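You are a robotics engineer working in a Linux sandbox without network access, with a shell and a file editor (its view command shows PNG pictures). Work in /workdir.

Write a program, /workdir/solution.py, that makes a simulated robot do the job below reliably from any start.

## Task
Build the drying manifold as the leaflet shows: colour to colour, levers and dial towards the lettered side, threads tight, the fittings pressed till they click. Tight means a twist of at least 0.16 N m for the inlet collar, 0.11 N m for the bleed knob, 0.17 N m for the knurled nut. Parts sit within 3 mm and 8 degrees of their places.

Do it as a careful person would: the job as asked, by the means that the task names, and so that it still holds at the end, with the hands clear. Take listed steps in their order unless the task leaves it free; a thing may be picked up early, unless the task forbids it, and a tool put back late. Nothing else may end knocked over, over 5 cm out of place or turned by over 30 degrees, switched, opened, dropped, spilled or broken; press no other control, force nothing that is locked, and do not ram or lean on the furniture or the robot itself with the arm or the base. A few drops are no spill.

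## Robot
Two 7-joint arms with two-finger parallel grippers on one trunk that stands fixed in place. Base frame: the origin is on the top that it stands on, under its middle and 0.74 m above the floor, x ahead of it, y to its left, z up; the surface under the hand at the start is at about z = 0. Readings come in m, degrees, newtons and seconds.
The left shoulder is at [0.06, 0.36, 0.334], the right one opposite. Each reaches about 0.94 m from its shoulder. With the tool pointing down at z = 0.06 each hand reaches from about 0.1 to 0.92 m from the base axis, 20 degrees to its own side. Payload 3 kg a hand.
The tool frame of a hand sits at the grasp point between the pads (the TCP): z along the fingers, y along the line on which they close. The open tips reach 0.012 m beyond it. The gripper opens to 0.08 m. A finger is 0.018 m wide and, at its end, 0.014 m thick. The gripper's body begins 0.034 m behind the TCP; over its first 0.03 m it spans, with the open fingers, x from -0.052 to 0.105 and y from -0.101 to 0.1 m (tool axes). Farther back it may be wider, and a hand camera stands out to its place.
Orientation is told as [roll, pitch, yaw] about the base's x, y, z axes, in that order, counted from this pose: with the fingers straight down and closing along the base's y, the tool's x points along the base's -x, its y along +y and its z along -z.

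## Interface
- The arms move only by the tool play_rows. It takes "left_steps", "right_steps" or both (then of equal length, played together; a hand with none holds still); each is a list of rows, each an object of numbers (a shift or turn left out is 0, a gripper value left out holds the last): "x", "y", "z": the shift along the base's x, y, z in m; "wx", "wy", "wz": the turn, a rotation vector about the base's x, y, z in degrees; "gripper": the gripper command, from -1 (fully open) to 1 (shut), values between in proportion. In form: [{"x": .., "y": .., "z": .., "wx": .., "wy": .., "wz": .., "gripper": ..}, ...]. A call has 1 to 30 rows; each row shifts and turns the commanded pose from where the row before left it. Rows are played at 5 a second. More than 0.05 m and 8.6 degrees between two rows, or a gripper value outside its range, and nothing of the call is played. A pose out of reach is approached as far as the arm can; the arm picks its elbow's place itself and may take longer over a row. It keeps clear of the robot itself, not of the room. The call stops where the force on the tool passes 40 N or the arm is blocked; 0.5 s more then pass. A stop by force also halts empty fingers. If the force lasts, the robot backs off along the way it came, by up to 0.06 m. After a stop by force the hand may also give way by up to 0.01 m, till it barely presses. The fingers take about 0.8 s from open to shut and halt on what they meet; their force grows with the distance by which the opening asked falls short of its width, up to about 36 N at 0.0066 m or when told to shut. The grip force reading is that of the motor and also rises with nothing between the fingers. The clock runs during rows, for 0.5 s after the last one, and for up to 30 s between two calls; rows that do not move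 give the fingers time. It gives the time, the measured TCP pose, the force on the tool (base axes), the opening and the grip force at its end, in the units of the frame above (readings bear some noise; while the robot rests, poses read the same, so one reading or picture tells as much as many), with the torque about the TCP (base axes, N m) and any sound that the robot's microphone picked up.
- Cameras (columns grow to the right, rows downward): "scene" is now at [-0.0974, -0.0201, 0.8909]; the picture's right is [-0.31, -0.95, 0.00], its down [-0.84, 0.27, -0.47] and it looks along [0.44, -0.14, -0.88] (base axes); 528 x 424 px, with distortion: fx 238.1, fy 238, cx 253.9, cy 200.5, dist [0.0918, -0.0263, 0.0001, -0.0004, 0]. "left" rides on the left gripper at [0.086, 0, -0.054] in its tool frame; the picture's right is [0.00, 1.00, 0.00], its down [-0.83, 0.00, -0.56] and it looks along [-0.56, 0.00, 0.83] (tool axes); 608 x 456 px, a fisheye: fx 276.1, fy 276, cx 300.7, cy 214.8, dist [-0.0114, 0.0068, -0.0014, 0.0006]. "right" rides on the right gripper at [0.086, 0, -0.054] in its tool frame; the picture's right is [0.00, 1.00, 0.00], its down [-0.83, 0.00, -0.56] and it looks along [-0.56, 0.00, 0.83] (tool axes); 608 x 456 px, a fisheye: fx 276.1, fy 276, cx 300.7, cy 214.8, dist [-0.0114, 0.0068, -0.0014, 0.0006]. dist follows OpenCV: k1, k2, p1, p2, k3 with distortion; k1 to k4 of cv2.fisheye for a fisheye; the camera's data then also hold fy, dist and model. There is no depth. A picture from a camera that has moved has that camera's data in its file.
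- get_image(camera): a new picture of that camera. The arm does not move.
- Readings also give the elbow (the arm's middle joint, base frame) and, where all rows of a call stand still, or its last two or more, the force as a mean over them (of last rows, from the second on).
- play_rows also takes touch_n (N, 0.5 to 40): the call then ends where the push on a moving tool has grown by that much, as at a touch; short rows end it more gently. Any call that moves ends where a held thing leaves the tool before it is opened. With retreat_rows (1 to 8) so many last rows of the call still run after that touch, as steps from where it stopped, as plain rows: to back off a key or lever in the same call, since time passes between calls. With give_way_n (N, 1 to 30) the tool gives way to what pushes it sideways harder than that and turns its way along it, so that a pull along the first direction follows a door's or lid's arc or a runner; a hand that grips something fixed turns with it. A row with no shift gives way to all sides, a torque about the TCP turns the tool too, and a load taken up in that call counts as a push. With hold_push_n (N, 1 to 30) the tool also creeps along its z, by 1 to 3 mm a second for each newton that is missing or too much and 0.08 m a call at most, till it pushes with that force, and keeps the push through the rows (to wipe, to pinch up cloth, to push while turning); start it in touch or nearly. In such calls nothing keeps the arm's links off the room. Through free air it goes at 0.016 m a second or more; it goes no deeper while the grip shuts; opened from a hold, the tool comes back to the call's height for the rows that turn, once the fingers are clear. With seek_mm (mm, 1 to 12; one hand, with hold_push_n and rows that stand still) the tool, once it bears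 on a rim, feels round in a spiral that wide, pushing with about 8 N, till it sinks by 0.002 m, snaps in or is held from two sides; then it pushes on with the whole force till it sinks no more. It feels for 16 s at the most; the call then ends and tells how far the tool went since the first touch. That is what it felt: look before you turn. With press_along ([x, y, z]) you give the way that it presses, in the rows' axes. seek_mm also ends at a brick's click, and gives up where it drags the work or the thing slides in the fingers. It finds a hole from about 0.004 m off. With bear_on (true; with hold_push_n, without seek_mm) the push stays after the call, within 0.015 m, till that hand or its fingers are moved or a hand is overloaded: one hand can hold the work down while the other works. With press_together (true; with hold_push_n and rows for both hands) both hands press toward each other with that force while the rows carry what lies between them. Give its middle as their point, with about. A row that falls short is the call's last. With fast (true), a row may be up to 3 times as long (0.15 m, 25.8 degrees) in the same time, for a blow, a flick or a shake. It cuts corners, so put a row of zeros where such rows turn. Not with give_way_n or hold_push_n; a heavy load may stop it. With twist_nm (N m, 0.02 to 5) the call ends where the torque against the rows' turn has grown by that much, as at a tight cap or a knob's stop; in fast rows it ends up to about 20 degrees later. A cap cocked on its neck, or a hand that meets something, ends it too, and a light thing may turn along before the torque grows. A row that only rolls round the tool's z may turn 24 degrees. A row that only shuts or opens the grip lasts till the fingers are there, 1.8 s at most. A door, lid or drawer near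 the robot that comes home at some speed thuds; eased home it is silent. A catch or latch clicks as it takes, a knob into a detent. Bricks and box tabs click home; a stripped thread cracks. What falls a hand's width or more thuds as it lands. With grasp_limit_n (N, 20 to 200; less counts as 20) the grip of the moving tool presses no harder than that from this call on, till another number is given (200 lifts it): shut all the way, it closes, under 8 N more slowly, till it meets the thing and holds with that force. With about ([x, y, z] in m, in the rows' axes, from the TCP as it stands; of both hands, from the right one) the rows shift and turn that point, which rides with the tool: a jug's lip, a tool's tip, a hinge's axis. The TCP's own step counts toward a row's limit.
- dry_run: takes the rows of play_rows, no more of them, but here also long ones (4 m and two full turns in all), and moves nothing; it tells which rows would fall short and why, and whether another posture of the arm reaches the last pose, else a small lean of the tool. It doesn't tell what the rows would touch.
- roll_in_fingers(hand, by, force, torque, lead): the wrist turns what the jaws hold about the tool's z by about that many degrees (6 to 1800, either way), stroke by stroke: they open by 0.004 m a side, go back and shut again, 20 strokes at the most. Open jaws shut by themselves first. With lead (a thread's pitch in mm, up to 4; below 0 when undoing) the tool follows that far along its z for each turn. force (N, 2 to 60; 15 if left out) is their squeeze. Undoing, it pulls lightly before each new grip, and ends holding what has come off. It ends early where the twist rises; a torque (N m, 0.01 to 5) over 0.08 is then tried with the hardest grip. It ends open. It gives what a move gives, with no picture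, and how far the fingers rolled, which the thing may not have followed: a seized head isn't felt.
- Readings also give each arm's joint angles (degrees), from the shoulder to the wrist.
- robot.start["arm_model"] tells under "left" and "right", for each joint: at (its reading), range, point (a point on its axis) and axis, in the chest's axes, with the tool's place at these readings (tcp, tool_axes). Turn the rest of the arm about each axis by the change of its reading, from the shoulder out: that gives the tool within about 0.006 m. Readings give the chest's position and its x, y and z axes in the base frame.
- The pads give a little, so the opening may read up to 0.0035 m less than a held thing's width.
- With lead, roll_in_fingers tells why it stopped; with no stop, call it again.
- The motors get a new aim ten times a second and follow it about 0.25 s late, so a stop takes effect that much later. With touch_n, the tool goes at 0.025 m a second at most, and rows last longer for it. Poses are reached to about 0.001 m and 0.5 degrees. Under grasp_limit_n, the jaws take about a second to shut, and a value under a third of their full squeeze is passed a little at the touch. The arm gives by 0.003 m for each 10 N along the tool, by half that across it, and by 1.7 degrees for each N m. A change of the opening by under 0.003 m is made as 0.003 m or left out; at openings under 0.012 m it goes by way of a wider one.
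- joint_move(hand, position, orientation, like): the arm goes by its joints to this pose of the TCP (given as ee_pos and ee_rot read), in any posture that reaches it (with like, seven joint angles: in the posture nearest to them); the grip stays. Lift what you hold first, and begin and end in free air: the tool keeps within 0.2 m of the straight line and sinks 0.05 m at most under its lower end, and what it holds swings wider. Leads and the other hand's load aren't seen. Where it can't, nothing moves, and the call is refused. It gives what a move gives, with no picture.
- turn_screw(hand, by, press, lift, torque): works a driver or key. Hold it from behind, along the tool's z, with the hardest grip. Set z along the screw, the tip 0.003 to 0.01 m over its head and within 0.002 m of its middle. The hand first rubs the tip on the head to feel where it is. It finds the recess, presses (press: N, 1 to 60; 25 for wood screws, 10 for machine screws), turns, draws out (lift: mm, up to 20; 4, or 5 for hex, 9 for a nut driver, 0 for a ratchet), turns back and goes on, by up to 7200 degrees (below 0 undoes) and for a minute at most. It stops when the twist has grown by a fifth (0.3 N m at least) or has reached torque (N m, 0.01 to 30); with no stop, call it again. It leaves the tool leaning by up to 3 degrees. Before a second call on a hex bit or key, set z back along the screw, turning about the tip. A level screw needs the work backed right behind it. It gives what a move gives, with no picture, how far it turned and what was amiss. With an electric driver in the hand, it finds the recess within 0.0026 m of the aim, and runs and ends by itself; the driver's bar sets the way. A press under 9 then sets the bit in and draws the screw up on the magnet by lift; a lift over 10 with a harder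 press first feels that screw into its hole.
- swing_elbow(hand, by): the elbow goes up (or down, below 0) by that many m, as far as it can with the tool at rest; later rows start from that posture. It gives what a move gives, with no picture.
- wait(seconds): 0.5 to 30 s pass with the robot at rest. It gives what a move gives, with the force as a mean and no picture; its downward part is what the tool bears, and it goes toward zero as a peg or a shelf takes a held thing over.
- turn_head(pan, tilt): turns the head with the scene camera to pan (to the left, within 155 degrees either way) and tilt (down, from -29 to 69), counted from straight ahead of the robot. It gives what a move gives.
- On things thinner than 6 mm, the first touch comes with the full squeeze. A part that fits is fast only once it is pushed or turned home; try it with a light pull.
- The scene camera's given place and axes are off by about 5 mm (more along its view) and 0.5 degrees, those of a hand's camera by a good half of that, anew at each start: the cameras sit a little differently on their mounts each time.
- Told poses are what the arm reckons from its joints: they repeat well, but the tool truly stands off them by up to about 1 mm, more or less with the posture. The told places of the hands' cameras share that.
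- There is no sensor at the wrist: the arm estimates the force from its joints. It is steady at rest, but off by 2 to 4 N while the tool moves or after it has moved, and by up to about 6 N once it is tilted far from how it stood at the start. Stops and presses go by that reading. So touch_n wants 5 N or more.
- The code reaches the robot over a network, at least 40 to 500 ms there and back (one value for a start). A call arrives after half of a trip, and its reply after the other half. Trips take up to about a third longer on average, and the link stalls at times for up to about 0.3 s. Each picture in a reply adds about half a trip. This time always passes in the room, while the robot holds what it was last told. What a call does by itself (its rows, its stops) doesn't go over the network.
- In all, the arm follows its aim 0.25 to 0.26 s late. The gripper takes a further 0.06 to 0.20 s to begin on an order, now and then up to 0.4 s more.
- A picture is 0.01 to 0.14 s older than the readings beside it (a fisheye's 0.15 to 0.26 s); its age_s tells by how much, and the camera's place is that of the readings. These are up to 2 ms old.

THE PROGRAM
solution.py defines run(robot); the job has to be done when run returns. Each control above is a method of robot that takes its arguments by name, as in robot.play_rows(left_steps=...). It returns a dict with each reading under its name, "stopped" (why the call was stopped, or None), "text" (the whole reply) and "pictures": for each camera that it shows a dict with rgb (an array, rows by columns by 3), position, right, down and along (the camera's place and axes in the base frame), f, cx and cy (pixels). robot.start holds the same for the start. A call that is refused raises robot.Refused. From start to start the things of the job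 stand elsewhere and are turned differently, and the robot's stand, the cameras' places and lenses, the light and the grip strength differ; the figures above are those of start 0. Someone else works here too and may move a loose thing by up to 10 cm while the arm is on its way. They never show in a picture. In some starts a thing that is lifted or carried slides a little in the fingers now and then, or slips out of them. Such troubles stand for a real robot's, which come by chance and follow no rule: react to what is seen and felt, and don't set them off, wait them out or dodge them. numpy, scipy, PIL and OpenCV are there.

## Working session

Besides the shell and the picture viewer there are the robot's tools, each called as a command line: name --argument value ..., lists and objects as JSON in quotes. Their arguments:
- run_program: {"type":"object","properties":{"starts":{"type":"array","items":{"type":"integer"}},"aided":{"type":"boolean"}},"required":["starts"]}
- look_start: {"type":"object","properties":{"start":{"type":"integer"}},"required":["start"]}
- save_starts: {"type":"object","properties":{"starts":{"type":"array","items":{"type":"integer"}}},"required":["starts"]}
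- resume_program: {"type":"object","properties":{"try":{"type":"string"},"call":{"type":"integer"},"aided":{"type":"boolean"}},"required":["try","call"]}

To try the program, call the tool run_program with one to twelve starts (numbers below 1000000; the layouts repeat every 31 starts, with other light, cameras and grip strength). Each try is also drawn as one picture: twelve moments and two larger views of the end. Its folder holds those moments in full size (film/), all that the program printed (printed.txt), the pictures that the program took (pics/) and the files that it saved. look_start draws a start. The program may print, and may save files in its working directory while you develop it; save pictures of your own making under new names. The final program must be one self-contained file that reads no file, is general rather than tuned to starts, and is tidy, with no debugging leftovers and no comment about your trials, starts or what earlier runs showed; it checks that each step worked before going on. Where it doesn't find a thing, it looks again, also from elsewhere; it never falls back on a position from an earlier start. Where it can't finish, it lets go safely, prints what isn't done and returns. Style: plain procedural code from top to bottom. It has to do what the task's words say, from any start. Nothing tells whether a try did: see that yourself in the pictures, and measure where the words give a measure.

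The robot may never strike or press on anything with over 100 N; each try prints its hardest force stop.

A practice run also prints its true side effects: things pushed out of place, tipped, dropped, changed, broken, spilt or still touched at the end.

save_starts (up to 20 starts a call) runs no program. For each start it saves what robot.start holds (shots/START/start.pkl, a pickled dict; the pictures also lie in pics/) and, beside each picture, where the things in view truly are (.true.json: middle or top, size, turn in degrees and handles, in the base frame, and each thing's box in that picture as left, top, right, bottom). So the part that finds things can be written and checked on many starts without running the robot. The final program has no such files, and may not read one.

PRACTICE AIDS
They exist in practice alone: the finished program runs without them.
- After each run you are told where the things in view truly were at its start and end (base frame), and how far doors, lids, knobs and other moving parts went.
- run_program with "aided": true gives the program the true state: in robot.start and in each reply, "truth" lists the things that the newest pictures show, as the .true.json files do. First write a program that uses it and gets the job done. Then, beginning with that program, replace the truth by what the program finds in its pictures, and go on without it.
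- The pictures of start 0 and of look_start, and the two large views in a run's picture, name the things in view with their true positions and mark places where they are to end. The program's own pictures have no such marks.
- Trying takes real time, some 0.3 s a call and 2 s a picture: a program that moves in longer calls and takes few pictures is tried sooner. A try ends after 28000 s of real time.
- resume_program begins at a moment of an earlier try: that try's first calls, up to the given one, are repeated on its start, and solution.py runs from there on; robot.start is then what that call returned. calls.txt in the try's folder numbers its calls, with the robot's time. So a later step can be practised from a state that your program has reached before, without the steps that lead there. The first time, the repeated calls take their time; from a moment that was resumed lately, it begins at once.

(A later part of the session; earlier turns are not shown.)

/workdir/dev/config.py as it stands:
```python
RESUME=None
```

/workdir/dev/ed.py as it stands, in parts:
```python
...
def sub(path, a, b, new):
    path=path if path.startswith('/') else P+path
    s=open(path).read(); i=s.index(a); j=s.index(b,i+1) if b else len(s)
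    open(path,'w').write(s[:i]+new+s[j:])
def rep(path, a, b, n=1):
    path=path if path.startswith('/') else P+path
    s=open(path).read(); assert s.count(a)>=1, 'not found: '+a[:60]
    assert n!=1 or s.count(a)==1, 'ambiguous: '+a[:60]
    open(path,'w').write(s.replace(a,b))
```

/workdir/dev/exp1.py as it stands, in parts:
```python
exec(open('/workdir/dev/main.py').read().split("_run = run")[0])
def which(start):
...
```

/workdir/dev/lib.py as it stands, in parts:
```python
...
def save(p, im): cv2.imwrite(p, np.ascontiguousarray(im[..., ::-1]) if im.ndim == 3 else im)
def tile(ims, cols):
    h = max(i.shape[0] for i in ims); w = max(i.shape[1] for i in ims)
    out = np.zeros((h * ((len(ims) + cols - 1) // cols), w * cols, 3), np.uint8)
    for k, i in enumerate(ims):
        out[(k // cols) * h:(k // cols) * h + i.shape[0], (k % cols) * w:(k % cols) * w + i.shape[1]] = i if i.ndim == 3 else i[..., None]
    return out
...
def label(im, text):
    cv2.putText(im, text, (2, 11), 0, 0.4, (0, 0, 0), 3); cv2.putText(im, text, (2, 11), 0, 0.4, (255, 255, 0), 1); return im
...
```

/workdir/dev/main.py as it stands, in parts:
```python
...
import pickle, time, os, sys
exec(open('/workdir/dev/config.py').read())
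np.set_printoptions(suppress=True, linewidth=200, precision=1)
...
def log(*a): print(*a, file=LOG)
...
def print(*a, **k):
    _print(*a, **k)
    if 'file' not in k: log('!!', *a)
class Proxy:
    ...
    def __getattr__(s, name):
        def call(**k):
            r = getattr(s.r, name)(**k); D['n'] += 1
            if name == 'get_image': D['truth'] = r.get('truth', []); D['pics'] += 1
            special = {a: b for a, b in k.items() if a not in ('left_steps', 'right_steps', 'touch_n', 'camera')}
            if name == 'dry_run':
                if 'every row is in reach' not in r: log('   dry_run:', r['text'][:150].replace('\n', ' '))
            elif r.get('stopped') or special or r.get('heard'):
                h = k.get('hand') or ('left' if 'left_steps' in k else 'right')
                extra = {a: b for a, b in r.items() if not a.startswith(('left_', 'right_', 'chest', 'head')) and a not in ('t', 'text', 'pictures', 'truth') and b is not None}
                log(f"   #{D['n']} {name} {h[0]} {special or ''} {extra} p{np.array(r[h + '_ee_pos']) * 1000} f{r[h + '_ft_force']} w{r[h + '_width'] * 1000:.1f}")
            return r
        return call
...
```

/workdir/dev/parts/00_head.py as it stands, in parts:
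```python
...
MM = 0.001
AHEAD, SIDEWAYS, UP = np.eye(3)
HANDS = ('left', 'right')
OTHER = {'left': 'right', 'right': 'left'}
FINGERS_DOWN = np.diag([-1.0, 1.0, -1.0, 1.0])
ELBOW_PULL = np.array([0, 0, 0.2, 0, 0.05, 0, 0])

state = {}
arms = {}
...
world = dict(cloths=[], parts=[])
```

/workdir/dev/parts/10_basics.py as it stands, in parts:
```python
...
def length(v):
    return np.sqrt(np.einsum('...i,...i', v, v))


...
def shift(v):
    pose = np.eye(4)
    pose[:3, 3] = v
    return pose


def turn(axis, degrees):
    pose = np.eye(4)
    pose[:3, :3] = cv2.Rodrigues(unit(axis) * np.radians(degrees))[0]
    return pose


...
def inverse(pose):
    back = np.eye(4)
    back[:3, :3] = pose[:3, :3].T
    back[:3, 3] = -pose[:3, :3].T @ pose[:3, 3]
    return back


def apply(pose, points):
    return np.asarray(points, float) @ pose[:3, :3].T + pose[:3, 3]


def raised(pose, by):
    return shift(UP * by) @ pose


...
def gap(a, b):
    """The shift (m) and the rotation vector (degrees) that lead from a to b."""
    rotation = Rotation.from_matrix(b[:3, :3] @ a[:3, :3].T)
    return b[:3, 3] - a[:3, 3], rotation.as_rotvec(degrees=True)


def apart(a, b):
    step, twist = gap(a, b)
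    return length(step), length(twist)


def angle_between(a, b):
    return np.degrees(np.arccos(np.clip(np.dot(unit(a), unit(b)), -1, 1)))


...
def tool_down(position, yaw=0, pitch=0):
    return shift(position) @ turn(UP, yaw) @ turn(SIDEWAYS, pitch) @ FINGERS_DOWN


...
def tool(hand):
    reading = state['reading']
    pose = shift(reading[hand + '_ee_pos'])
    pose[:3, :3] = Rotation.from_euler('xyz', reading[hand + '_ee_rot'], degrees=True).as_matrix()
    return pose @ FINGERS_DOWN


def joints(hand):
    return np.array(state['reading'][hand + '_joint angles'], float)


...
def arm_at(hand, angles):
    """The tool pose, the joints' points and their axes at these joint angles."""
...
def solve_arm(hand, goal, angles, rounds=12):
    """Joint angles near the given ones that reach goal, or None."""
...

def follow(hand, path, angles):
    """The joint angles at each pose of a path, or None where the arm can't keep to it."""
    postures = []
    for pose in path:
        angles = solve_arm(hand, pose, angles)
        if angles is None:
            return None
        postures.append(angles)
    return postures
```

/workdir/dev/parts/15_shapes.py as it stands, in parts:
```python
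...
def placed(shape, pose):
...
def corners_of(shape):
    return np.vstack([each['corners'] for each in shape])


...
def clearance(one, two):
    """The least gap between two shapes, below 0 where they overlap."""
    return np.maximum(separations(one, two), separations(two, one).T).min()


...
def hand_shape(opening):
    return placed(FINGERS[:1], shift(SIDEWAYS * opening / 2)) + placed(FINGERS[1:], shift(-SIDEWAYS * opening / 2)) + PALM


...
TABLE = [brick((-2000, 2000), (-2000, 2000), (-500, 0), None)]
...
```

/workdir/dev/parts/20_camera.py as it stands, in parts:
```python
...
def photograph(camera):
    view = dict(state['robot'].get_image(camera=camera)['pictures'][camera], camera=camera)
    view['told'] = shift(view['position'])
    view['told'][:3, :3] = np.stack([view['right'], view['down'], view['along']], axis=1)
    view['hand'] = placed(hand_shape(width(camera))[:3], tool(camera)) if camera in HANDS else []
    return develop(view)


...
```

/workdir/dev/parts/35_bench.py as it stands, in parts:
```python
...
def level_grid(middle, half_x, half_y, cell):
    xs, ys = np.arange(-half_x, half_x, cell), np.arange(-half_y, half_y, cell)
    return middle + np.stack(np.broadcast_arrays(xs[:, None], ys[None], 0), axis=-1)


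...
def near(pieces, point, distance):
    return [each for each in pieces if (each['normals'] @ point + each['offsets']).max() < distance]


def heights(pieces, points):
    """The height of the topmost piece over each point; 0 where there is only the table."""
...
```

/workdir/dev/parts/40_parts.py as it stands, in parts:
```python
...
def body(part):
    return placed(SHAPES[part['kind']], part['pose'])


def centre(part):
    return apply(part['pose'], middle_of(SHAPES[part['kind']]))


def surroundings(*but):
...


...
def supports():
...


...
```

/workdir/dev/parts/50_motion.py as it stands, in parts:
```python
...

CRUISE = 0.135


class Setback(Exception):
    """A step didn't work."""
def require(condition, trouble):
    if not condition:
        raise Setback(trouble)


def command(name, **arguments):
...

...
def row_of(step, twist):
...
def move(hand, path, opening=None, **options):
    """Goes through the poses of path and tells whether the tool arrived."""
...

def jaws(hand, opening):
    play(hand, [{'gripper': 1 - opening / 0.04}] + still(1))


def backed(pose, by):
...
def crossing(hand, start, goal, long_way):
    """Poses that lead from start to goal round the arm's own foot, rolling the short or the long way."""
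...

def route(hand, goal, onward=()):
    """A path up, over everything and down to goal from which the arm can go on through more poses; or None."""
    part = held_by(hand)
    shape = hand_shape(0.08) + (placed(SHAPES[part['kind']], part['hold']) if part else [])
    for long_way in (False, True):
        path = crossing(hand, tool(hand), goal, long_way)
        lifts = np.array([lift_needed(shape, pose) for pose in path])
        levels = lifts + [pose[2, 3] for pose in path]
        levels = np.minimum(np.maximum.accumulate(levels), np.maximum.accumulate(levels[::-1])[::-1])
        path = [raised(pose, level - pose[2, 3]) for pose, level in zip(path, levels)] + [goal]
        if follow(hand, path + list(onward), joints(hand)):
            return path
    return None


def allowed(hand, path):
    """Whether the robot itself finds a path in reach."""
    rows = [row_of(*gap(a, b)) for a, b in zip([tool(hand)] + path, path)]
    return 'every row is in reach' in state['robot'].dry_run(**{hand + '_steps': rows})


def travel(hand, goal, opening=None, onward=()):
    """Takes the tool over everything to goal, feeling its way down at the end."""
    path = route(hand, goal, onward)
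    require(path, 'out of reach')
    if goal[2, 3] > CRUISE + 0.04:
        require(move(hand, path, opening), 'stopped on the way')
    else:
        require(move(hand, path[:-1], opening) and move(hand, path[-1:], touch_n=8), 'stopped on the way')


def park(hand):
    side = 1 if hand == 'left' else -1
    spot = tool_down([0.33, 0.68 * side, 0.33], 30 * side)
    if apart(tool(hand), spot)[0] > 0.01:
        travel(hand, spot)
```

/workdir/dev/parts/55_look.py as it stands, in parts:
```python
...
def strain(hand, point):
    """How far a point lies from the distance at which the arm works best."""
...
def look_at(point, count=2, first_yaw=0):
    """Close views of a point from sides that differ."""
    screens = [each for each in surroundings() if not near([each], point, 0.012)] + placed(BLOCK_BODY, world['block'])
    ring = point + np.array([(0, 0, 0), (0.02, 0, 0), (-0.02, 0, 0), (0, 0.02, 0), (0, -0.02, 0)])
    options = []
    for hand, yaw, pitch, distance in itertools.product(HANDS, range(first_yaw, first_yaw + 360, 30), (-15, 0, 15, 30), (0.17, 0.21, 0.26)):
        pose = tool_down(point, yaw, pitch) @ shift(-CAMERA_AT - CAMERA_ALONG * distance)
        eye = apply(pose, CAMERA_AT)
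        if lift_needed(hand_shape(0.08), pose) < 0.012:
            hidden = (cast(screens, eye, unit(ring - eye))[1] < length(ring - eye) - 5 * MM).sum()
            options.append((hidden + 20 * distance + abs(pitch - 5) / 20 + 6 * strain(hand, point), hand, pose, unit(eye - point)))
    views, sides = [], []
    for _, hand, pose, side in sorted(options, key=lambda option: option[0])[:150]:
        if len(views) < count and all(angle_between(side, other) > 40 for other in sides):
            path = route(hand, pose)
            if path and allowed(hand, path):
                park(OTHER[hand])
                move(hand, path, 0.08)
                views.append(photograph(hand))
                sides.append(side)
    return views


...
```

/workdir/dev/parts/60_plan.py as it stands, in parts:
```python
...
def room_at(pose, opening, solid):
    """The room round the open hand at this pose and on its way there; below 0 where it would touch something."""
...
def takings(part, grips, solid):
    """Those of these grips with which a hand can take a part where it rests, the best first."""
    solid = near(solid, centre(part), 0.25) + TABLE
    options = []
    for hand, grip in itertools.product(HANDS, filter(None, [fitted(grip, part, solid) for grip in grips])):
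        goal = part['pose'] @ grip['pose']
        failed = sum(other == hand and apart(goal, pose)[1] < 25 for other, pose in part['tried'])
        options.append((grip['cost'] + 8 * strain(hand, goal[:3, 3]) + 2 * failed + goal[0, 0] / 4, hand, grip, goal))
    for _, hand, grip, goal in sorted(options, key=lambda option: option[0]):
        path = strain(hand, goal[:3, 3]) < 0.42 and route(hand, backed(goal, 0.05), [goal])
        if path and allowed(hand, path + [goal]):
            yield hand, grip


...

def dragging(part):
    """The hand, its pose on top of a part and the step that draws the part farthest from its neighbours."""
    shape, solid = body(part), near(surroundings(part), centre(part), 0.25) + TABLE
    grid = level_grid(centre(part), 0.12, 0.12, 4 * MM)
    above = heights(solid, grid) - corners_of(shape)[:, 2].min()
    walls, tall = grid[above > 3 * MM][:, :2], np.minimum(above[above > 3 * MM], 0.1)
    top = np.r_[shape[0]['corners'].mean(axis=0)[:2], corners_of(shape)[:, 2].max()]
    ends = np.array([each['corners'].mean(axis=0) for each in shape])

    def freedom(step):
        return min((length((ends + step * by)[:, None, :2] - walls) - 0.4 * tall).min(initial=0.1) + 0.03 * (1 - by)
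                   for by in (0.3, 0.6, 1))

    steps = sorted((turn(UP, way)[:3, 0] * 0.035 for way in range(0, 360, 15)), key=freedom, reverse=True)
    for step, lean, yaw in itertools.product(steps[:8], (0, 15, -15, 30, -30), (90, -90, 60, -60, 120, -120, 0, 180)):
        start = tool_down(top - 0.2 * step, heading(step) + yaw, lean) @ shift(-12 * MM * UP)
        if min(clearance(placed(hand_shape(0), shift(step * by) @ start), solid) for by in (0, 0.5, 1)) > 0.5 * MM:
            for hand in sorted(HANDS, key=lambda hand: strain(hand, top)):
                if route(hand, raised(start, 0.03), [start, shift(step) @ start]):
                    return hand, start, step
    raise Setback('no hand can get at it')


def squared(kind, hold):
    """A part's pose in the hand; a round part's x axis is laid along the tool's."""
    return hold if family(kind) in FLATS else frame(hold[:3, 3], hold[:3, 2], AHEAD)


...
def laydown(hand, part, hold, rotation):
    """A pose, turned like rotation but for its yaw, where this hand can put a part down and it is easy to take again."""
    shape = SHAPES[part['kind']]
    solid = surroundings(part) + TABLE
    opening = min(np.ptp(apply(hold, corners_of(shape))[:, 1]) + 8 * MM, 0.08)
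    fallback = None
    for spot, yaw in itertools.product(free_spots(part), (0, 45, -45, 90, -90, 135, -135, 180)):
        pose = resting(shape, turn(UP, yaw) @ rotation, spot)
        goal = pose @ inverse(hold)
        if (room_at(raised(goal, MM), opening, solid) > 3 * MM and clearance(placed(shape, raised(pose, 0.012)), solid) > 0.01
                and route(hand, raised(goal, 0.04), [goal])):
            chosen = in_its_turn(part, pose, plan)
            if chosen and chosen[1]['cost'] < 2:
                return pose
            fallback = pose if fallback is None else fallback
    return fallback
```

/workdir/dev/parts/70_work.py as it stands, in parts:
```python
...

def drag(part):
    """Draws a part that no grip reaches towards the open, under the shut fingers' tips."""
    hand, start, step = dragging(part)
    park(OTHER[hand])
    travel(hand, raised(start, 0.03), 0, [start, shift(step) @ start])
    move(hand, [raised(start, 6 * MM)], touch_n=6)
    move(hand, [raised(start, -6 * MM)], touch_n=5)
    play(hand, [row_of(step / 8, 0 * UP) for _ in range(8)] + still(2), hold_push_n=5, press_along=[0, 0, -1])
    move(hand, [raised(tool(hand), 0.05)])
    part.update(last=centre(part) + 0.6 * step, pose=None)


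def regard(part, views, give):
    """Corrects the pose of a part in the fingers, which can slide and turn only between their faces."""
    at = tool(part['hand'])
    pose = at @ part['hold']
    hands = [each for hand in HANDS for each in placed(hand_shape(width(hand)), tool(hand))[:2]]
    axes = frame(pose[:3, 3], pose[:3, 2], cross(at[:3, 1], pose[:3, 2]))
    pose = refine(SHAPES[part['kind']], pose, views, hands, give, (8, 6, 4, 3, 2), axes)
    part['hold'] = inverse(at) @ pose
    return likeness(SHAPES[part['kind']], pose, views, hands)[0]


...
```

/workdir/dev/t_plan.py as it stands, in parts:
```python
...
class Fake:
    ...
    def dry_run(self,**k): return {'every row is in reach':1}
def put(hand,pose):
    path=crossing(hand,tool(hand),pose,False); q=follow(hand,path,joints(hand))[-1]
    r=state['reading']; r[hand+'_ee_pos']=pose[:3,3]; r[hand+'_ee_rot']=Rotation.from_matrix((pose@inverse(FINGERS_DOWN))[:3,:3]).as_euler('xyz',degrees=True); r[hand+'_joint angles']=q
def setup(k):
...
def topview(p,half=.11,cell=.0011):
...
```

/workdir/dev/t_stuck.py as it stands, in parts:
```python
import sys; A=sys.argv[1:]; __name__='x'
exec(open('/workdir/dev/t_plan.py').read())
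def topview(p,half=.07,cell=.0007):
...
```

```bash
cd /workdir
python - <<'E'
exec(open('/workdir/dev/ed.py').read())
rep('10_basics.py','''def follow(hand, path, angles):
    """The joint angles at each pose of a path, or None where the arm can't keep to it."""
    postures = []
    for pose in path:
        angles = solve_arm(hand, pose, angles)
        if angles is None:
            return None
        postures.append(angles)
    return postures
''','''def clear_of_robot(hand, angles):
    """Whether the arm keeps its distance from the head's mast and from the other arm's shoulder."""
    pose, points, _ = arm_at(hand, angles)
    points = np.vstack([points[[3, 5]], apply(pose, [(0, 0, -0.13), (0, 0.08, -0.07), (0, -0.08, -0.07), (0.09, 0, -0.07)])])
    return all((length(points[:, :2] - column) > room).all() for column, room in (
        (MAST, (0.19, 0.11, 0.11, 0.09, 0.09, 0.08)), (arms[OTHER[hand]]['points'][0][:2], (0.3, 0.215, 0.2, 0.13, 0.13, 0.13))))


def follow(hand, path, angles):
    """Whether the arm can keep to a path from these joint angles."""
    for index, pose in enumerate(path):
        angles = solve_arm(hand, pose, angles)
        if angles is None or (index > 0 and not clear_of_robot(hand, angles)):
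            return False
    return True
''')
rep('00_head.py',"ELBOW_PULL =","MAST = np.array([-0.03, 0])\nELBOW_PULL =")
rep('50_motion.py','''def route(hand, goal, onward=()):
    """A path up, over everything and down to goal from which the arm can go on through more poses; or None."""
''','''def allowed(hand, path):
    """Whether the robot itself finds a path in reach."""
    rows = [row_of(*gap(a, b)) for a, b in zip([tool(hand)] + path, path)]
    return 'every row is in reach' in state['robot'].dry_run(**{hand + '_steps': rows[:30]})


def route(hand, goal, onward=(), ask=False):
    """A path up, over everything and down to goal from which the arm can go on through more poses; or None."""
''')
rep('50_motion.py','''        if follow(hand, path + list(onward), joints(hand)):
            return path
    return None
''','''        if follow(hand, path + list(onward), joints(hand)) and (not ask or allowed(hand, path + list(onward))):
            return path
    return None
''')
sub('50_motion.py','''def allowed(hand, path):
    """Whether the robot itself finds a path in reach."""
    rows = [row_of(*gap(a, b)) for a, b in zip([tool(hand)] + path, path)]
    return 'every row is in reach' in state['robot'].dry_run(**{hand + '_steps': rows})''',None,'''def travel(hand, goal, opening=None, onward=()):
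    """Takes the tool over everything to goal, feeling its way down at the end."""
    path = route(hand, goal, onward, True)
    require(path, 'out of reach')
    if goal[2, 3] > CRUISE + 0.04:
        require(move(hand, path, opening), 'stopped on the way')
    else:
        require(move(hand, path[:-1], opening) and feel(hand, goal), 'stopped on the way')


def park(hand):
    """Takes a hand out to its own side, and untwists the arm if need be."""
    side = 1 if hand == 'left' else -1
    spot = tool_down([0.33, 0.68 * side, 0.33], 30 * side)
    if abs(joints(hand) - PARKED).max() < 40 and apart(tool(hand), spot)[0] < 0.01:
        return
    path = route(hand, spot)
    if not (path and move(hand, path)) or abs(joints(hand) - PARKED).max() >= 40:
        move(hand, [raised(tool(hand), max(0, 0.33 - tool(hand)[2, 3]))])
        command('joint_move', hand=hand, position=spot[:3, 3].tolist(), orientation=[0, 0, 30 * side], like=PARKED.tolist())
''')
rep('50_motion.py',"CRUISE = 0.135\n","CRUISE = 0.135\nPARKED = np.array([-20.0, -25, -28, 142, -13, 61, -9])\n")
rep('50_motion.py','def jaws(hand, opening):','''def feel(hand, goal, force=6):
    """Goes to goal unless something is in the way; a first stop may be noise, so it tries once more."""
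    return move(hand, [goal], touch_n=force) or move(hand, [goal], touch_n=force)


def jaws(hand, opening):''')
rep('55_look.py','''            path = route(hand, pose)
            if path and allowed(hand, path):
                park(OTHER[hand])
                move(hand, path, 0.08)
                views.append(photograph(hand))
                sides.append(side)
''','''            if route(hand, pose):
                park(OTHER[hand])
                path = route(hand, pose, ask=True)
                if path and move(hand, path, 0.08):
                    views.append(photograph(hand))
                    sides.append(side)
    require(views, 'it cannot be looked at')
''')
rep('60_plan.py','''        path = strain(hand, goal[:3, 3]) < 0.42 and route(hand, backed(goal, 0.05), [goal])
        if path and allowed(hand, path + [goal]):
''','''        if strain(hand, goal[:3, 3]) < 0.42 and route(hand, backed(goal, 0.05), [goal]):
''')
rep('60_plan.py',"and route(hand, raised(goal, 0.04), [goal])):","and route(hand, raised(goal, 0.04), [goal], True)):")
sub('60_plan.py','def dragging(part):','def squared(kind, hold):','''def pushing(part):
    """The hand, its pose beside a part and the step with which it pushes the part farthest from its neighbours."""
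    shape, solid = body(part), near(surroundings(part), centre(part), 0.25) + TABLE
    corners, axis = corners_of(shape), np.array([each['corners'].mean(axis=0) for each in shape])
    grid = level_grid(centre(part), 0.12, 0.12, 4 * MM)
    above = heights(solid, grid) - corners[:, 2].min()
    walls, tall = grid[above > 4 * MM][:, :2], np.minimum(above[above > 4 * MM], 0.1)
    options = []
    for way in range(0, 360, 15):
        step = turn(UP, way)[:3, 0] * PUSH
        room = [(length((axis + step * by)[:, None, :2] - walls) - 0.4 * tall).min(initial=0.06) for by in (0.25, 0.5, 0.75, 1)]
        for slant, aside, roll, lean in itertools.product((0, 15, -15, 30, -30), (0, 8, -8, 16, -16), range(0, 360, 90), (0, 20, -20)):
            options.append((abs(slant) / 8 + abs(aside) / 4 + abs(lean) / 8 - np.mean(room) / MM, way, slant, aside, roll, lean))
    for _, way, slant, aside, roll, lean in sorted(options)[:4000]:
        step, toward = turn(UP, way)[:3, 0] * PUSH, turn(UP, way + slant)
        start = tool_down(axis[0] + toward[:3, 1] * aside * MM, way + slant + roll, lean)
        tips = apply(start, corners_of(hand_shape(0)[:2])[[0, 1, 4, 5, 8, 9, 12, 13]])
        own, fingers = (apply(inverse(toward), points) for points in (np.vstack([corners, axis]), tips))
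        facing = own[(own[:, 1] > fingers[:, 1].min() - 2 * MM) & (own[:, 1] < fingers[:, 1].max() + 2 * MM)]
        if not fingers[:, 1].min() - 4 * MM < own[len(corners), 1] < fingers[:, 1].max() + 4 * MM:
            continue
        back = toward[:3, 0] * (facing[:, 0].min() - fingers[:, 0].max() - 3.5 * MM)
        floor = heights(supports(), np.vstack([tips + back + step * by for by in (0, 0.5, 1)])).max() + 1.5 * MM
        start = shift(back + UP * (floor - tips[:, 2].min())) @ start
        if (floor < axis[0, 2] + 3 * MM and room_at(start, 0, solid + shape) > MM
                and all(clearance(placed(hand_shape(0), shift(step * by) @ start), solid) > MM for by in (0.5, 1))):
            for hand in sorted(HANDS, key=lambda hand: strain(hand, axis[0])):
                tried = any(other == hand and apart(start, pose)[0] < 8 * MM for other, pose in part['tried'])
                if not tried and route(hand, backed(start, 0.05), [start, shift(step) @ start]):
                    return hand, start, step
    raise Setback('no hand can get at it')


''')
rep('60_plan.py',"PAD = ","PUSH = 0.035\nPAD = ")
sub('70_work.py','def drag(part):','def regard(','''def push(part):
    """Pushes a part that no grip reaches towards the open, with the side of the shut fingers."""
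    hand, start, step = pushing(part)
    part['tried'].append((hand, start))
    park(OTHER[hand])
    travel(hand, backed(start, 0.05), 0, [start, shift(step) @ start])
    move(hand, [backed(start, 0.03)], touch_n=6)
    require(feel(hand, start), 'the fingers met something')
    move(hand, [shift(step) @ start], touch_n=7)
    moved = tool(hand)[:3, 3] - start[:3, 3]
    move(hand, [shift(-0.1 * step) @ tool(hand), backed(shift(-0.1 * step) @ tool(hand), 0.05)])
    part.update(last=centre(part) + 0.8 * moved, pose=None)


''')
rep('/workdir/dev/main.py',"            r = getattr(s.r, name)(**k); D['n'] += 1\n","            if time.time() - T0 > CAP: log('CAP'); raise SystemExit\n            r = getattr(s.r, name)(**k); D['n'] += 1\n")
rep('/workdir/dev/main.py',"and a not in ('t', 'text', 'pictures', 'truth') and b is not None}","and a not in ('t', 'text', 'pictures', 'truth', 'stops so far') and 'joints allow' not in a and not a.startswith('row ') and b is not None}")
rep('/workdir/dev/main.py'," w{r[h + '_width'] * 1000:.1f}\")\n            return r"," m{r[h + '_moment'][2]} w{r[h + '_width'] * 1000:.1f}\")\n            return r")
open('/workdir/dev/config.py','w').write('RESUME=None\nCAP=600\n')
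s=open('/workdir/dev/t_plan.py').read()
s=s.replace("path=crossing(hand,tool(hand),pose,False); q=follow(hand,path,joints(hand))[-1]","q=solve_arm(hand,pose,PARKED)")
open('/workdir/dev/t_plan.py','w').write(s)
E
cat > /tmp/t.py <<'E'
src=open('/workdir/dev/t_plan.py').read().split("if __name__")[0]; exec(src)
print(corners_of(hand_shape(0)[:2])*1000)
ims=[]
for k,kind in ((6,'yellow tail'),(6,'stopper'),(19,'green tail'),(19,'red tail'),(20,'blue tail'),(20,'green tail'),(0,'green valve'),(3,'stopper'),(29,'blue valve'),(17,'blue valve'),(17,'stopper')):
    setup(k); p=max((q for q in world['parts'] if q['kind']==kind),key=lambda q:centre(q)[0]); t0=time.time()
    im=topview(p,.08,.0005)
    try:
        h,s,st=pushing(p); c=centre(p); px=lambda q:(int(160-(q[1]-c[1])/.0005),int(160-(q[0]-c[0])/.0005))
        for f in placed(hand_shape(0)[:2],s):
            z=apply(inverse(s),f['corners'])[:,2]; cv2.polylines(im,[cv2.convexHull(np.int32([px(q) for q in f['corners'][z>0]]))],True,(255,0,255))
        cv2.arrowedLine(im,px(s[:3,3]),px(s[:3,3]+st),(255,0,0))
        print(k,kind,h,s[:3,3]*1000,angle_between(s[:3,2],-UP),time.time()-t0)
    except Setback as e: print(k,kind,e,time.time()-t0)
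    ims.append(label(im,f'{k} {kind}'))
save('/tmp/a.png',tile(ims,4))
E
export OMP_NUM_THREADS=1 OPENBLAS_NUM_THREADS=1; python /tmp/t.py
```

```text
[[  9.    0.   12. ]
 [  9.   14.   12. ]
 [ 10.5   0.  -34. ]
 [ 10.5  27.  -34. ]
 [ -9.    0.   12. ]
 [ -9.   14.   12. ]
 [-10.5   0.  -34. ]
 [-10.5  27.  -34. ]
 [  9.    0.   12. ]
 [  9.  -14.   12. ]
 [ 10.5   0.  -34. ]
 [ 10.5 -27.  -34. ]
 [ -9.    0.   12. ]
 [ -9.  -14.   12. ]
 [-10.5   0.  -34. ]
 [-10.5 -27.  -34. ]]
6 yellow tail right [ 430.36 -516.68   22.5 ] 0.00011459665254114654 1.3574283123016357
6 stopper left [515.93 -49.06  24.85] 20.000000000294875 3.280733346939087
19 green tail no hand can get at it 1.388385534286499
19 red tail no hand can get at it 1.608903169631958
20 blue tail no hand can get at it 1.7387638092041016
20 green tail no hand can get at it 1.765084981918335
0 green valve left [510.43  50.09  24.85] 20.000000000294875 1.0456573963165283
3 stopper left [523.14  46.31  24.85] 20.000000000294875 0.9844927787780762
29 blue valve left [507.53  47.08  24.85] 20.000000000294875 1.9079461097717285
17 blue valve left [507.73  44.13  24.85] 20.000000000294875 0.17699432373046875
17 stopper left [520.21 117.51  22.5 ] 0.00011459665254114654 0.22690939903259277
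```

```bash
cd /workdir && ls dev dev/parts && wc -l dev/parts/*.py && cat dev/build.sh dev/config.py && cat dev/parts/00_head.py dev/parts/10_basics.py dev/parts/15_shapes.py
```

```text
dev:
__pycache__
base.py
build.sh
cache
cal0.py
cal1_left.npy
collect.py
config.py
ed.py
exp1.py
hooks.py
lg.py
lib.py
main.py
mont.py
mp.py
parts
t_bench.py
t_cache.py
t_cal.py
t_find.py
t_plan.py
t_reach.py
t_reach2.py
t_stuck.py

dev/parts:
00_head.py
10_basics.py
15_shapes.py
20_camera.py
30_fit.py
35_bench.py
40_parts.py
50_motion.py
55_look.py
60_plan.py
70_work.py
   20 dev/parts/00_head.py
  151 dev/parts/10_basics.py
  125 dev/parts/15_shapes.py
   95 dev/parts/20_camera.py
  131 dev/parts/30_fit.py
  103 dev/parts/35_bench.py
  144 dev/parts/40_parts.py
  147 dev/parts/50_motion.py
  122 dev/parts/55_look.py
  249 dev/parts/60_plan.py
  257 dev/parts/70_work.py
 1544 total
#!/bin/bash
# usage: build.sh [dev main]   (no argument: the final program)
cd /workdir
if [ -z "$1" ]; then cat dev/parts/*.py > solution.py; else cat dev/parts/*.py dev/$1 > solution.py; fi
python -c "import ast;ast.parse(open('/workdir/solution.py').read())" && wc -l solution.py
RESUME=None
CAP=600
"""Builds the drying manifold of the leaflet, step by step."""
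import itertools

import cv2
import numpy as np
from scipy.spatial import ConvexHull
from scipy.spatial.transform import Rotation

MM = 0.001
AHEAD, SIDEWAYS, UP = np.eye(3)
HANDS = ('left', 'right')
OTHER = {'left': 'right', 'right': 'left'}
FINGERS_DOWN = np.diag([-1.0, 1.0, -1.0, 1.0])
MAST = np.array([-0.03, 0])
ELBOW_PULL = np.array([0, 0, 0.2, 0, 0.05, 0, 0])

state = {}
arms = {}
cameras = {name: dict(mount=np.zeros(6), gains=np.ones(3, np.float32)) for name in HANDS + ('scene',)}
world = dict(cloths=[], parts=[])


# ---------------------------------------------------------------- poses

def length(v):
    return np.sqrt(np.einsum('...i,...i', v, v))


def unit(v):
    return np.asarray(v, float) / (length(v)[..., None] + 1e-12)


def cross(a, b):
    a, b = np.asarray(a), np.asarray(b)
    return a[..., [1, 2, 0]] * b[..., [2, 0, 1]] - a[..., [2, 0, 1]] * b[..., [1, 2, 0]]


def shift(v):
    pose = np.eye(4)
    pose[:3, 3] = v
    return pose


def turn(axis, degrees):
    pose = np.eye(4)
    pose[:3, :3] = cv2.Rodrigues(unit(axis) * np.radians(degrees))[0]
    return pose


def frame(origin, z, x):
    """The pose at origin with this z axis and its x axis as near to x as can be."""
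    z = unit(z)
    x = unit(np.asarray(x, float) - z * np.dot(x, z))
    pose = shift(origin)
    pose[:3, :3] = np.stack([x, cross(z, x), z], axis=1)
    return pose


def inverse(pose):
    back = np.eye(4)
    back[:3, :3] = pose[:3, :3].T
    back[:3, 3] = -pose[:3, :3].T @ pose[:3, 3]
    return back


def apply(pose, points):
    return np.asarray(points, float) @ pose[:3, :3].T + pose[:3, 3]


def raised(pose, by):
    return shift(UP * by) @ pose


def spun(pose, rotation):
    """The pose turned about its own origin by a rotation given in base axes."""
    return shift(pose[:3, 3]) @ rotation @ shift(-pose[:3, 3]) @ pose


def gap(a, b):
    """The shift (m) and the rotation vector (degrees) that lead from a to b."""
    rotation = Rotation.from_matrix(b[:3, :3] @ a[:3, :3].T)
    return b[:3, 3] - a[:3, 3], rotation.as_rotvec(degrees=True)


def apart(a, b):
    step, twist = gap(a, b)
    return length(step), length(twist)


def angle_between(a, b):
    return np.degrees(np.arccos(np.clip(np.dot(unit(a), unit(b)), -1, 1)))


def heading(v):
    return np.degrees(np.arctan2(v[1], v[0]))


def tool_down(position, yaw=0, pitch=0):
    return shift(position) @ turn(UP, yaw) @ turn(SIDEWAYS, pitch) @ FINGERS_DOWN


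# ---------------------------------------------------------------- arm model

def tool(hand):
    reading = state['reading']
    pose = shift(reading[hand + '_ee_pos'])
    pose[:3, :3] = Rotation.from_euler('xyz', reading[hand + '_ee_rot'], degrees=True).as_matrix()
    return pose @ FINGERS_DOWN


def joints(hand):
    return np.array(state['reading'][hand + '_joint angles'], float)


def read_arms(start):
    """Keeps each arm's joint axes and limits, in the base frame."""
    chest = shift(start['chest position'])
    chest[:3, :3] = np.transpose(start['chest axes'])
    for hand in HANDS:
        model = start['arm_model'][hand]
        home = shift(model['tcp'])
        home[:3, :3] = np.transpose(model['tool_axes'])
        arms[hand] = dict(points=apply(chest, model['point']), axes=unit(model['axis']) @ chest[:3, :3].T,
                          at=np.array(model['at']), limits=np.array(model['range']).T, home=chest @ home)


def arm_at(hand, angles):
    """The tool pose, the joints' points and their axes at these joint angles."""
    arm = arms[hand]
    pose, points, axes = np.eye(4), np.empty((7, 3)), np.empty((7, 3))
    for k, by in enumerate(np.radians(angles - arm['at'])):
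        point, axis = arm['points'][k], arm['axes'][k]
        points[k], axes[k] = pose[:3, :3] @ point + pose[:3, 3], pose[:3, :3] @ axis
        step = np.eye(4)
        step[:3, :3] = cv2.Rodrigues(axis * by)[0]
        step[:3, 3] = point - step[:3, :3] @ point
        pose = pose @ step
    return pose @ arm['home'], points, axes


def solve_arm(hand, goal, angles, rounds=12):
    """Joint angles near the given ones that reach goal, or None."""
    low, high = arms[hand]['limits']
    for count in range(rounds):
        pose, points, axes = arm_at(hand, angles)
        error = np.r_[goal[:3, 3] - pose[:3, 3], 0.3 * cv2.Rodrigues(goal[:3, :3] @ pose[:3, :3].T)[0][:, 0]]
        if count > 1 and length(error) < 0.0015:
            return angles
        jacobian = np.vstack([cross(axes, pose[:3, 3] - points).T, 0.3 * axes.T])
        pseudo = jacobian.T @ np.linalg.inv(jacobian @ jacobian.T + 2e-4 * np.eye(6))
        ease = np.maximum(low + 20 - angles, 0) - np.maximum(angles - high + 20, 0) - angles * ELBOW_PULL
        step = np.degrees(pseudo @ error) + (np.eye(7) - pseudo @ jacobian) @ ease * 0.6 ** count
        angles = np.clip(angles + step * min(1, 25 / (abs(step).max() + 1e-9)), low + 1.5, high - 1.5)
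    return None


def clear_of_robot(hand, angles):
    """Whether the arm keeps its distance from the head's mast and from the other arm's shoulder."""
    pose, points, _ = arm_at(hand, angles)
    points = np.vstack([points[[3, 5]], apply(pose, [(0, 0, -0.13), (0, 0.08, -0.07), (0, -0.08, -0.07), (0.09, 0, -0.07)])])
    return all((length(points[:, :2] - column) > room).all() for column, room in (
        (MAST, (0.19, 0.11, 0.11, 0.09, 0.09, 0.08)), (arms[OTHER[hand]]['points'][0][:2], (0.3, 0.215, 0.2, 0.13, 0.13, 0.13))))


def follow(hand, path, angles):
    """Whether the arm can keep to a path from these joint angles."""
    for index, pose in enumerate(path):
        angles = solve_arm(hand, pose, angles)
        if angles is None or (index > 0 and not clear_of_robot(hand, angles)):
            return False
    return True


# ---------------------------------------------------------------- shapes, as lists of convex pieces (sizes in mm)

def piece(corners, paint):
    corners = np.asarray(corners, float) * MM
    planes = np.unique(ConvexHull(corners).equations.round(6), axis=0)
    return dict(corners=corners, normals=planes[:, :3], offsets=planes[:, 3], paint=paint)


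def brick(xs, ys, zs, paint):
    return piece([(x, y, z) for x in xs for y in ys for z in zs], paint)


def drum(radius, ends, paint, at=(0, 0), axis=2):
    """A cylinder along one of the three axes."""
    angles = np.radians(np.arange(9, 360, 18))
    ring = at + 1.006 * radius * np.c_[np.cos(angles), np.sin(angles)]
    return piece(np.vstack([np.insert(ring, axis, end, axis=1) for end in ends]), paint)


def disc(radius, level, paint, at=(0, 0), axis=2):
    return drum(radius, (level - 0.05, level + 0.05), paint, at, axis)


def placed(shape, pose):
    moved = []
    for each in shape:
        normals = each['normals'] @ pose[:3, :3].T
        moved.append(dict(each, corners=apply(pose, each['corners']), normals=normals,
                          offsets=each['offsets'] - normals @ pose[:3, 3]))
    return moved


def corners_of(shape):
    return np.vstack([each['corners'] for each in shape])


def middle_of(shape):
    corners = corners_of(shape)
    return (corners.min(axis=0) + corners.max(axis=0)) / 2


def size_of(shape):
    return min(length(np.ptp(corners_of(shape), axis=0)), 0.1)


def cast(shape, origin, directions):
    """For each ray the piece that it meets first (-1 for none) and how far off that is."""
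    nearest, met = np.full(len(directions), 9.0), np.full(len(directions), -1)
    for index, each in enumerate(shape):
        slope = each['normals'] @ directions.T + 1e-12
        reach = -(each['normals'] @ origin + each['offsets'])[:, None] / slope
        enter = np.where(slope < 0, reach, -9).max(axis=0)
        hit = (enter < np.where(slope > 0, reach, 9).min(axis=0)) & (enter > 0) & (enter < nearest)
        nearest[hit], met[hit] = enter[hit], index
    return met, nearest


def separations(one, two):
    """For each piece of one shape how far each piece of the other lies outside its farthest face."""
    beyond = np.vstack([each['normals'] for each in one]) @ corners_of(two).T
    beyond = np.minimum.reduceat(beyond, np.cumsum([0] + [len(each['corners']) for each in two[:-1]]), axis=1)
    beyond += np.concatenate([each['offsets'] for each in one])[:, None]
    return np.maximum.reduceat(beyond, np.cumsum([0] + [len(each['normals']) for each in one[:-1]]), axis=0)


def clearance(one, two):
    """The least gap between two shapes, below 0 where they overlap."""
    return np.maximum(separations(one, two), separations(two, one).T).min()


FINGERS = [piece([(x * half, side * y, z) for x in (1, -1) for half, thick, z in ((9, 14, 12), (10.5, 27, -34))
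                  for y in (0, thick)], None) for side in (1, -1)]
PALM = [piece([(x * half, y, z) for x in (1, -1) for y in (-101, 101) for half, z in ((20, -34), (30, -60), (32, -100))], None),
        brick((-52, -20), (-18, 18), (-48, -84), None),
        piece([(x, y, z) for y in (-16, 16) for x, z in ((98, -48), (111, -68), (75, -62), (90, -100))], None),
        drum(48, (-100, -260), None)]


def hand_shape(opening):
    return placed(FINGERS[:1], shift(SIDEWAYS * opening / 2)) + placed(FINGERS[1:], shift(-SIDEWAYS * opening / 2)) + PALM


PORTS = [('red', 120), ('blue', 72), ('black', 24), ('yellow', -24), ('black', -72), ('green', -120)]
PORT_ROW, BACK_ROW = -38, 28
BORE, STUDS, GAUGE_HOLE, KNOB_HOLE = 112, (50, -34), -78, -124
BLOCK_TOP, BOARD_TOP, RACK_FLOOR = 49 * MM, 9 * MM, 12 * MM
LIKE_ENOUGH, SURE = 0.3, 0.45

BLOCK_BODY = [brick((-64, 64), (-150, 150), (-40, -0.1), 'orange')]
BLOCK_FACE = BLOCK_BODY + [disc(15, 0, colour, (PORT_ROW, y)) for colour, y in PORTS]
BLOCK = BLOCK_FACE + [drum(23.5, (0, 8), 'black', (BACK_ROW, BORE))] + [
    drum(2.4, (0, 21), 'mirror', (BACK_ROW, y)) for y in STUDS]
BOARD = [brick((-169, 169), (-317, 317), (-9, 0), 'wood'),
         brick((-47, 55), (166, 310), (0, 16), 'rack'), brick((-40, 55), (-314, -170), (0, 16), 'rack')]
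TABLE = [brick((-2000, 2000), (-2000, 2000), (-500, 0), None)]
LEAFLET = [piece([(x, y, z) for y in (-213, 213) for x, z in ((171, -9), (326, 262), (335, 262), (335, -9))], None)]
ARM_FOOT = [drum(62, (0, 400), None), piece([(x, y * side, z) for side in (1, -1) for x, y, z in (
    (74, 30, 0), (45, 72, 0), (-150, 97, 0), (62, 25, 140), (25, 62, 140), (-150, 70, 110))], None)]


def valve(colour):
    return [drum(10, (13, 48), colour), drum(5.8, (0, 13), colour), brick((14.5, 18), (-3.5, 3.5), (16.5, 38.5), 'lever')]


def tail(colour):
    return [drum(8.5, (13, 26), colour), drum(5, (0, 13), colour), drum(6, (26, 46), colour)]


SHAPES = {
    'filter': [drum(18, (0, 42), 'pleats'), disc(18, 42, 'black'), disc(18, 0, 'black')],
    'collar': [drum(28, (0, 33), 'black'), drum(17, (33, 50), 'black')],
    'eye': [brick((-13, 13), (-56, 56), (0, 4), 'slate'), brick((-8, 8), (-19, 19), (44, 56), 'black')]
    + [brick((-8, 8), (y - 3, y + 3), (4, 44), 'black') for y in (-16, 16)]
    + [disc(4, 4, 'gap', (0, y)) for y in (-42, 42)],
    'nut': [drum(12.5, (7, 19), 'mirror'), drum(8, (0, 7), 'mirror'), disc(12.5, 19, 'steel'), disc(12.5, 7, 'steel'),
            disc(8, 0, 'steel'), disc(3, 19.1, 'hole'), disc(3, -0.1, 'hole')],
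    'knob': [drum(13, (12, 26), 'mirror'), drum(3.5, (0, 12), 'brass'), disc(13, 26, 'white'), disc(13, 12, 'white')],
    'gauge': [drum(20, (-9, 9), 'mirror', (0, 45), 0), drum(7, (13, 26), 'brass'), drum(5, (0, 13), 'brass'),
              disc(20, 9, 'face', (0, 45), 0), disc(20, -9, 'face', (0, 45), 0), disc(2.2, 9.2, 'hole', (0, 45), 0)],
    'stopper': [drum(10, (13, 28), 'black'), drum(5.8, (0, 13), 'black')]}
COLOURS = [colour for colour, _ in PORTS if colour != 'black']
SHAPES.update({colour + ' valve': valve(colour) for colour in COLOURS})
SHAPES.update({colour + ' tail': tail(colour) for colour in COLOURS})
```

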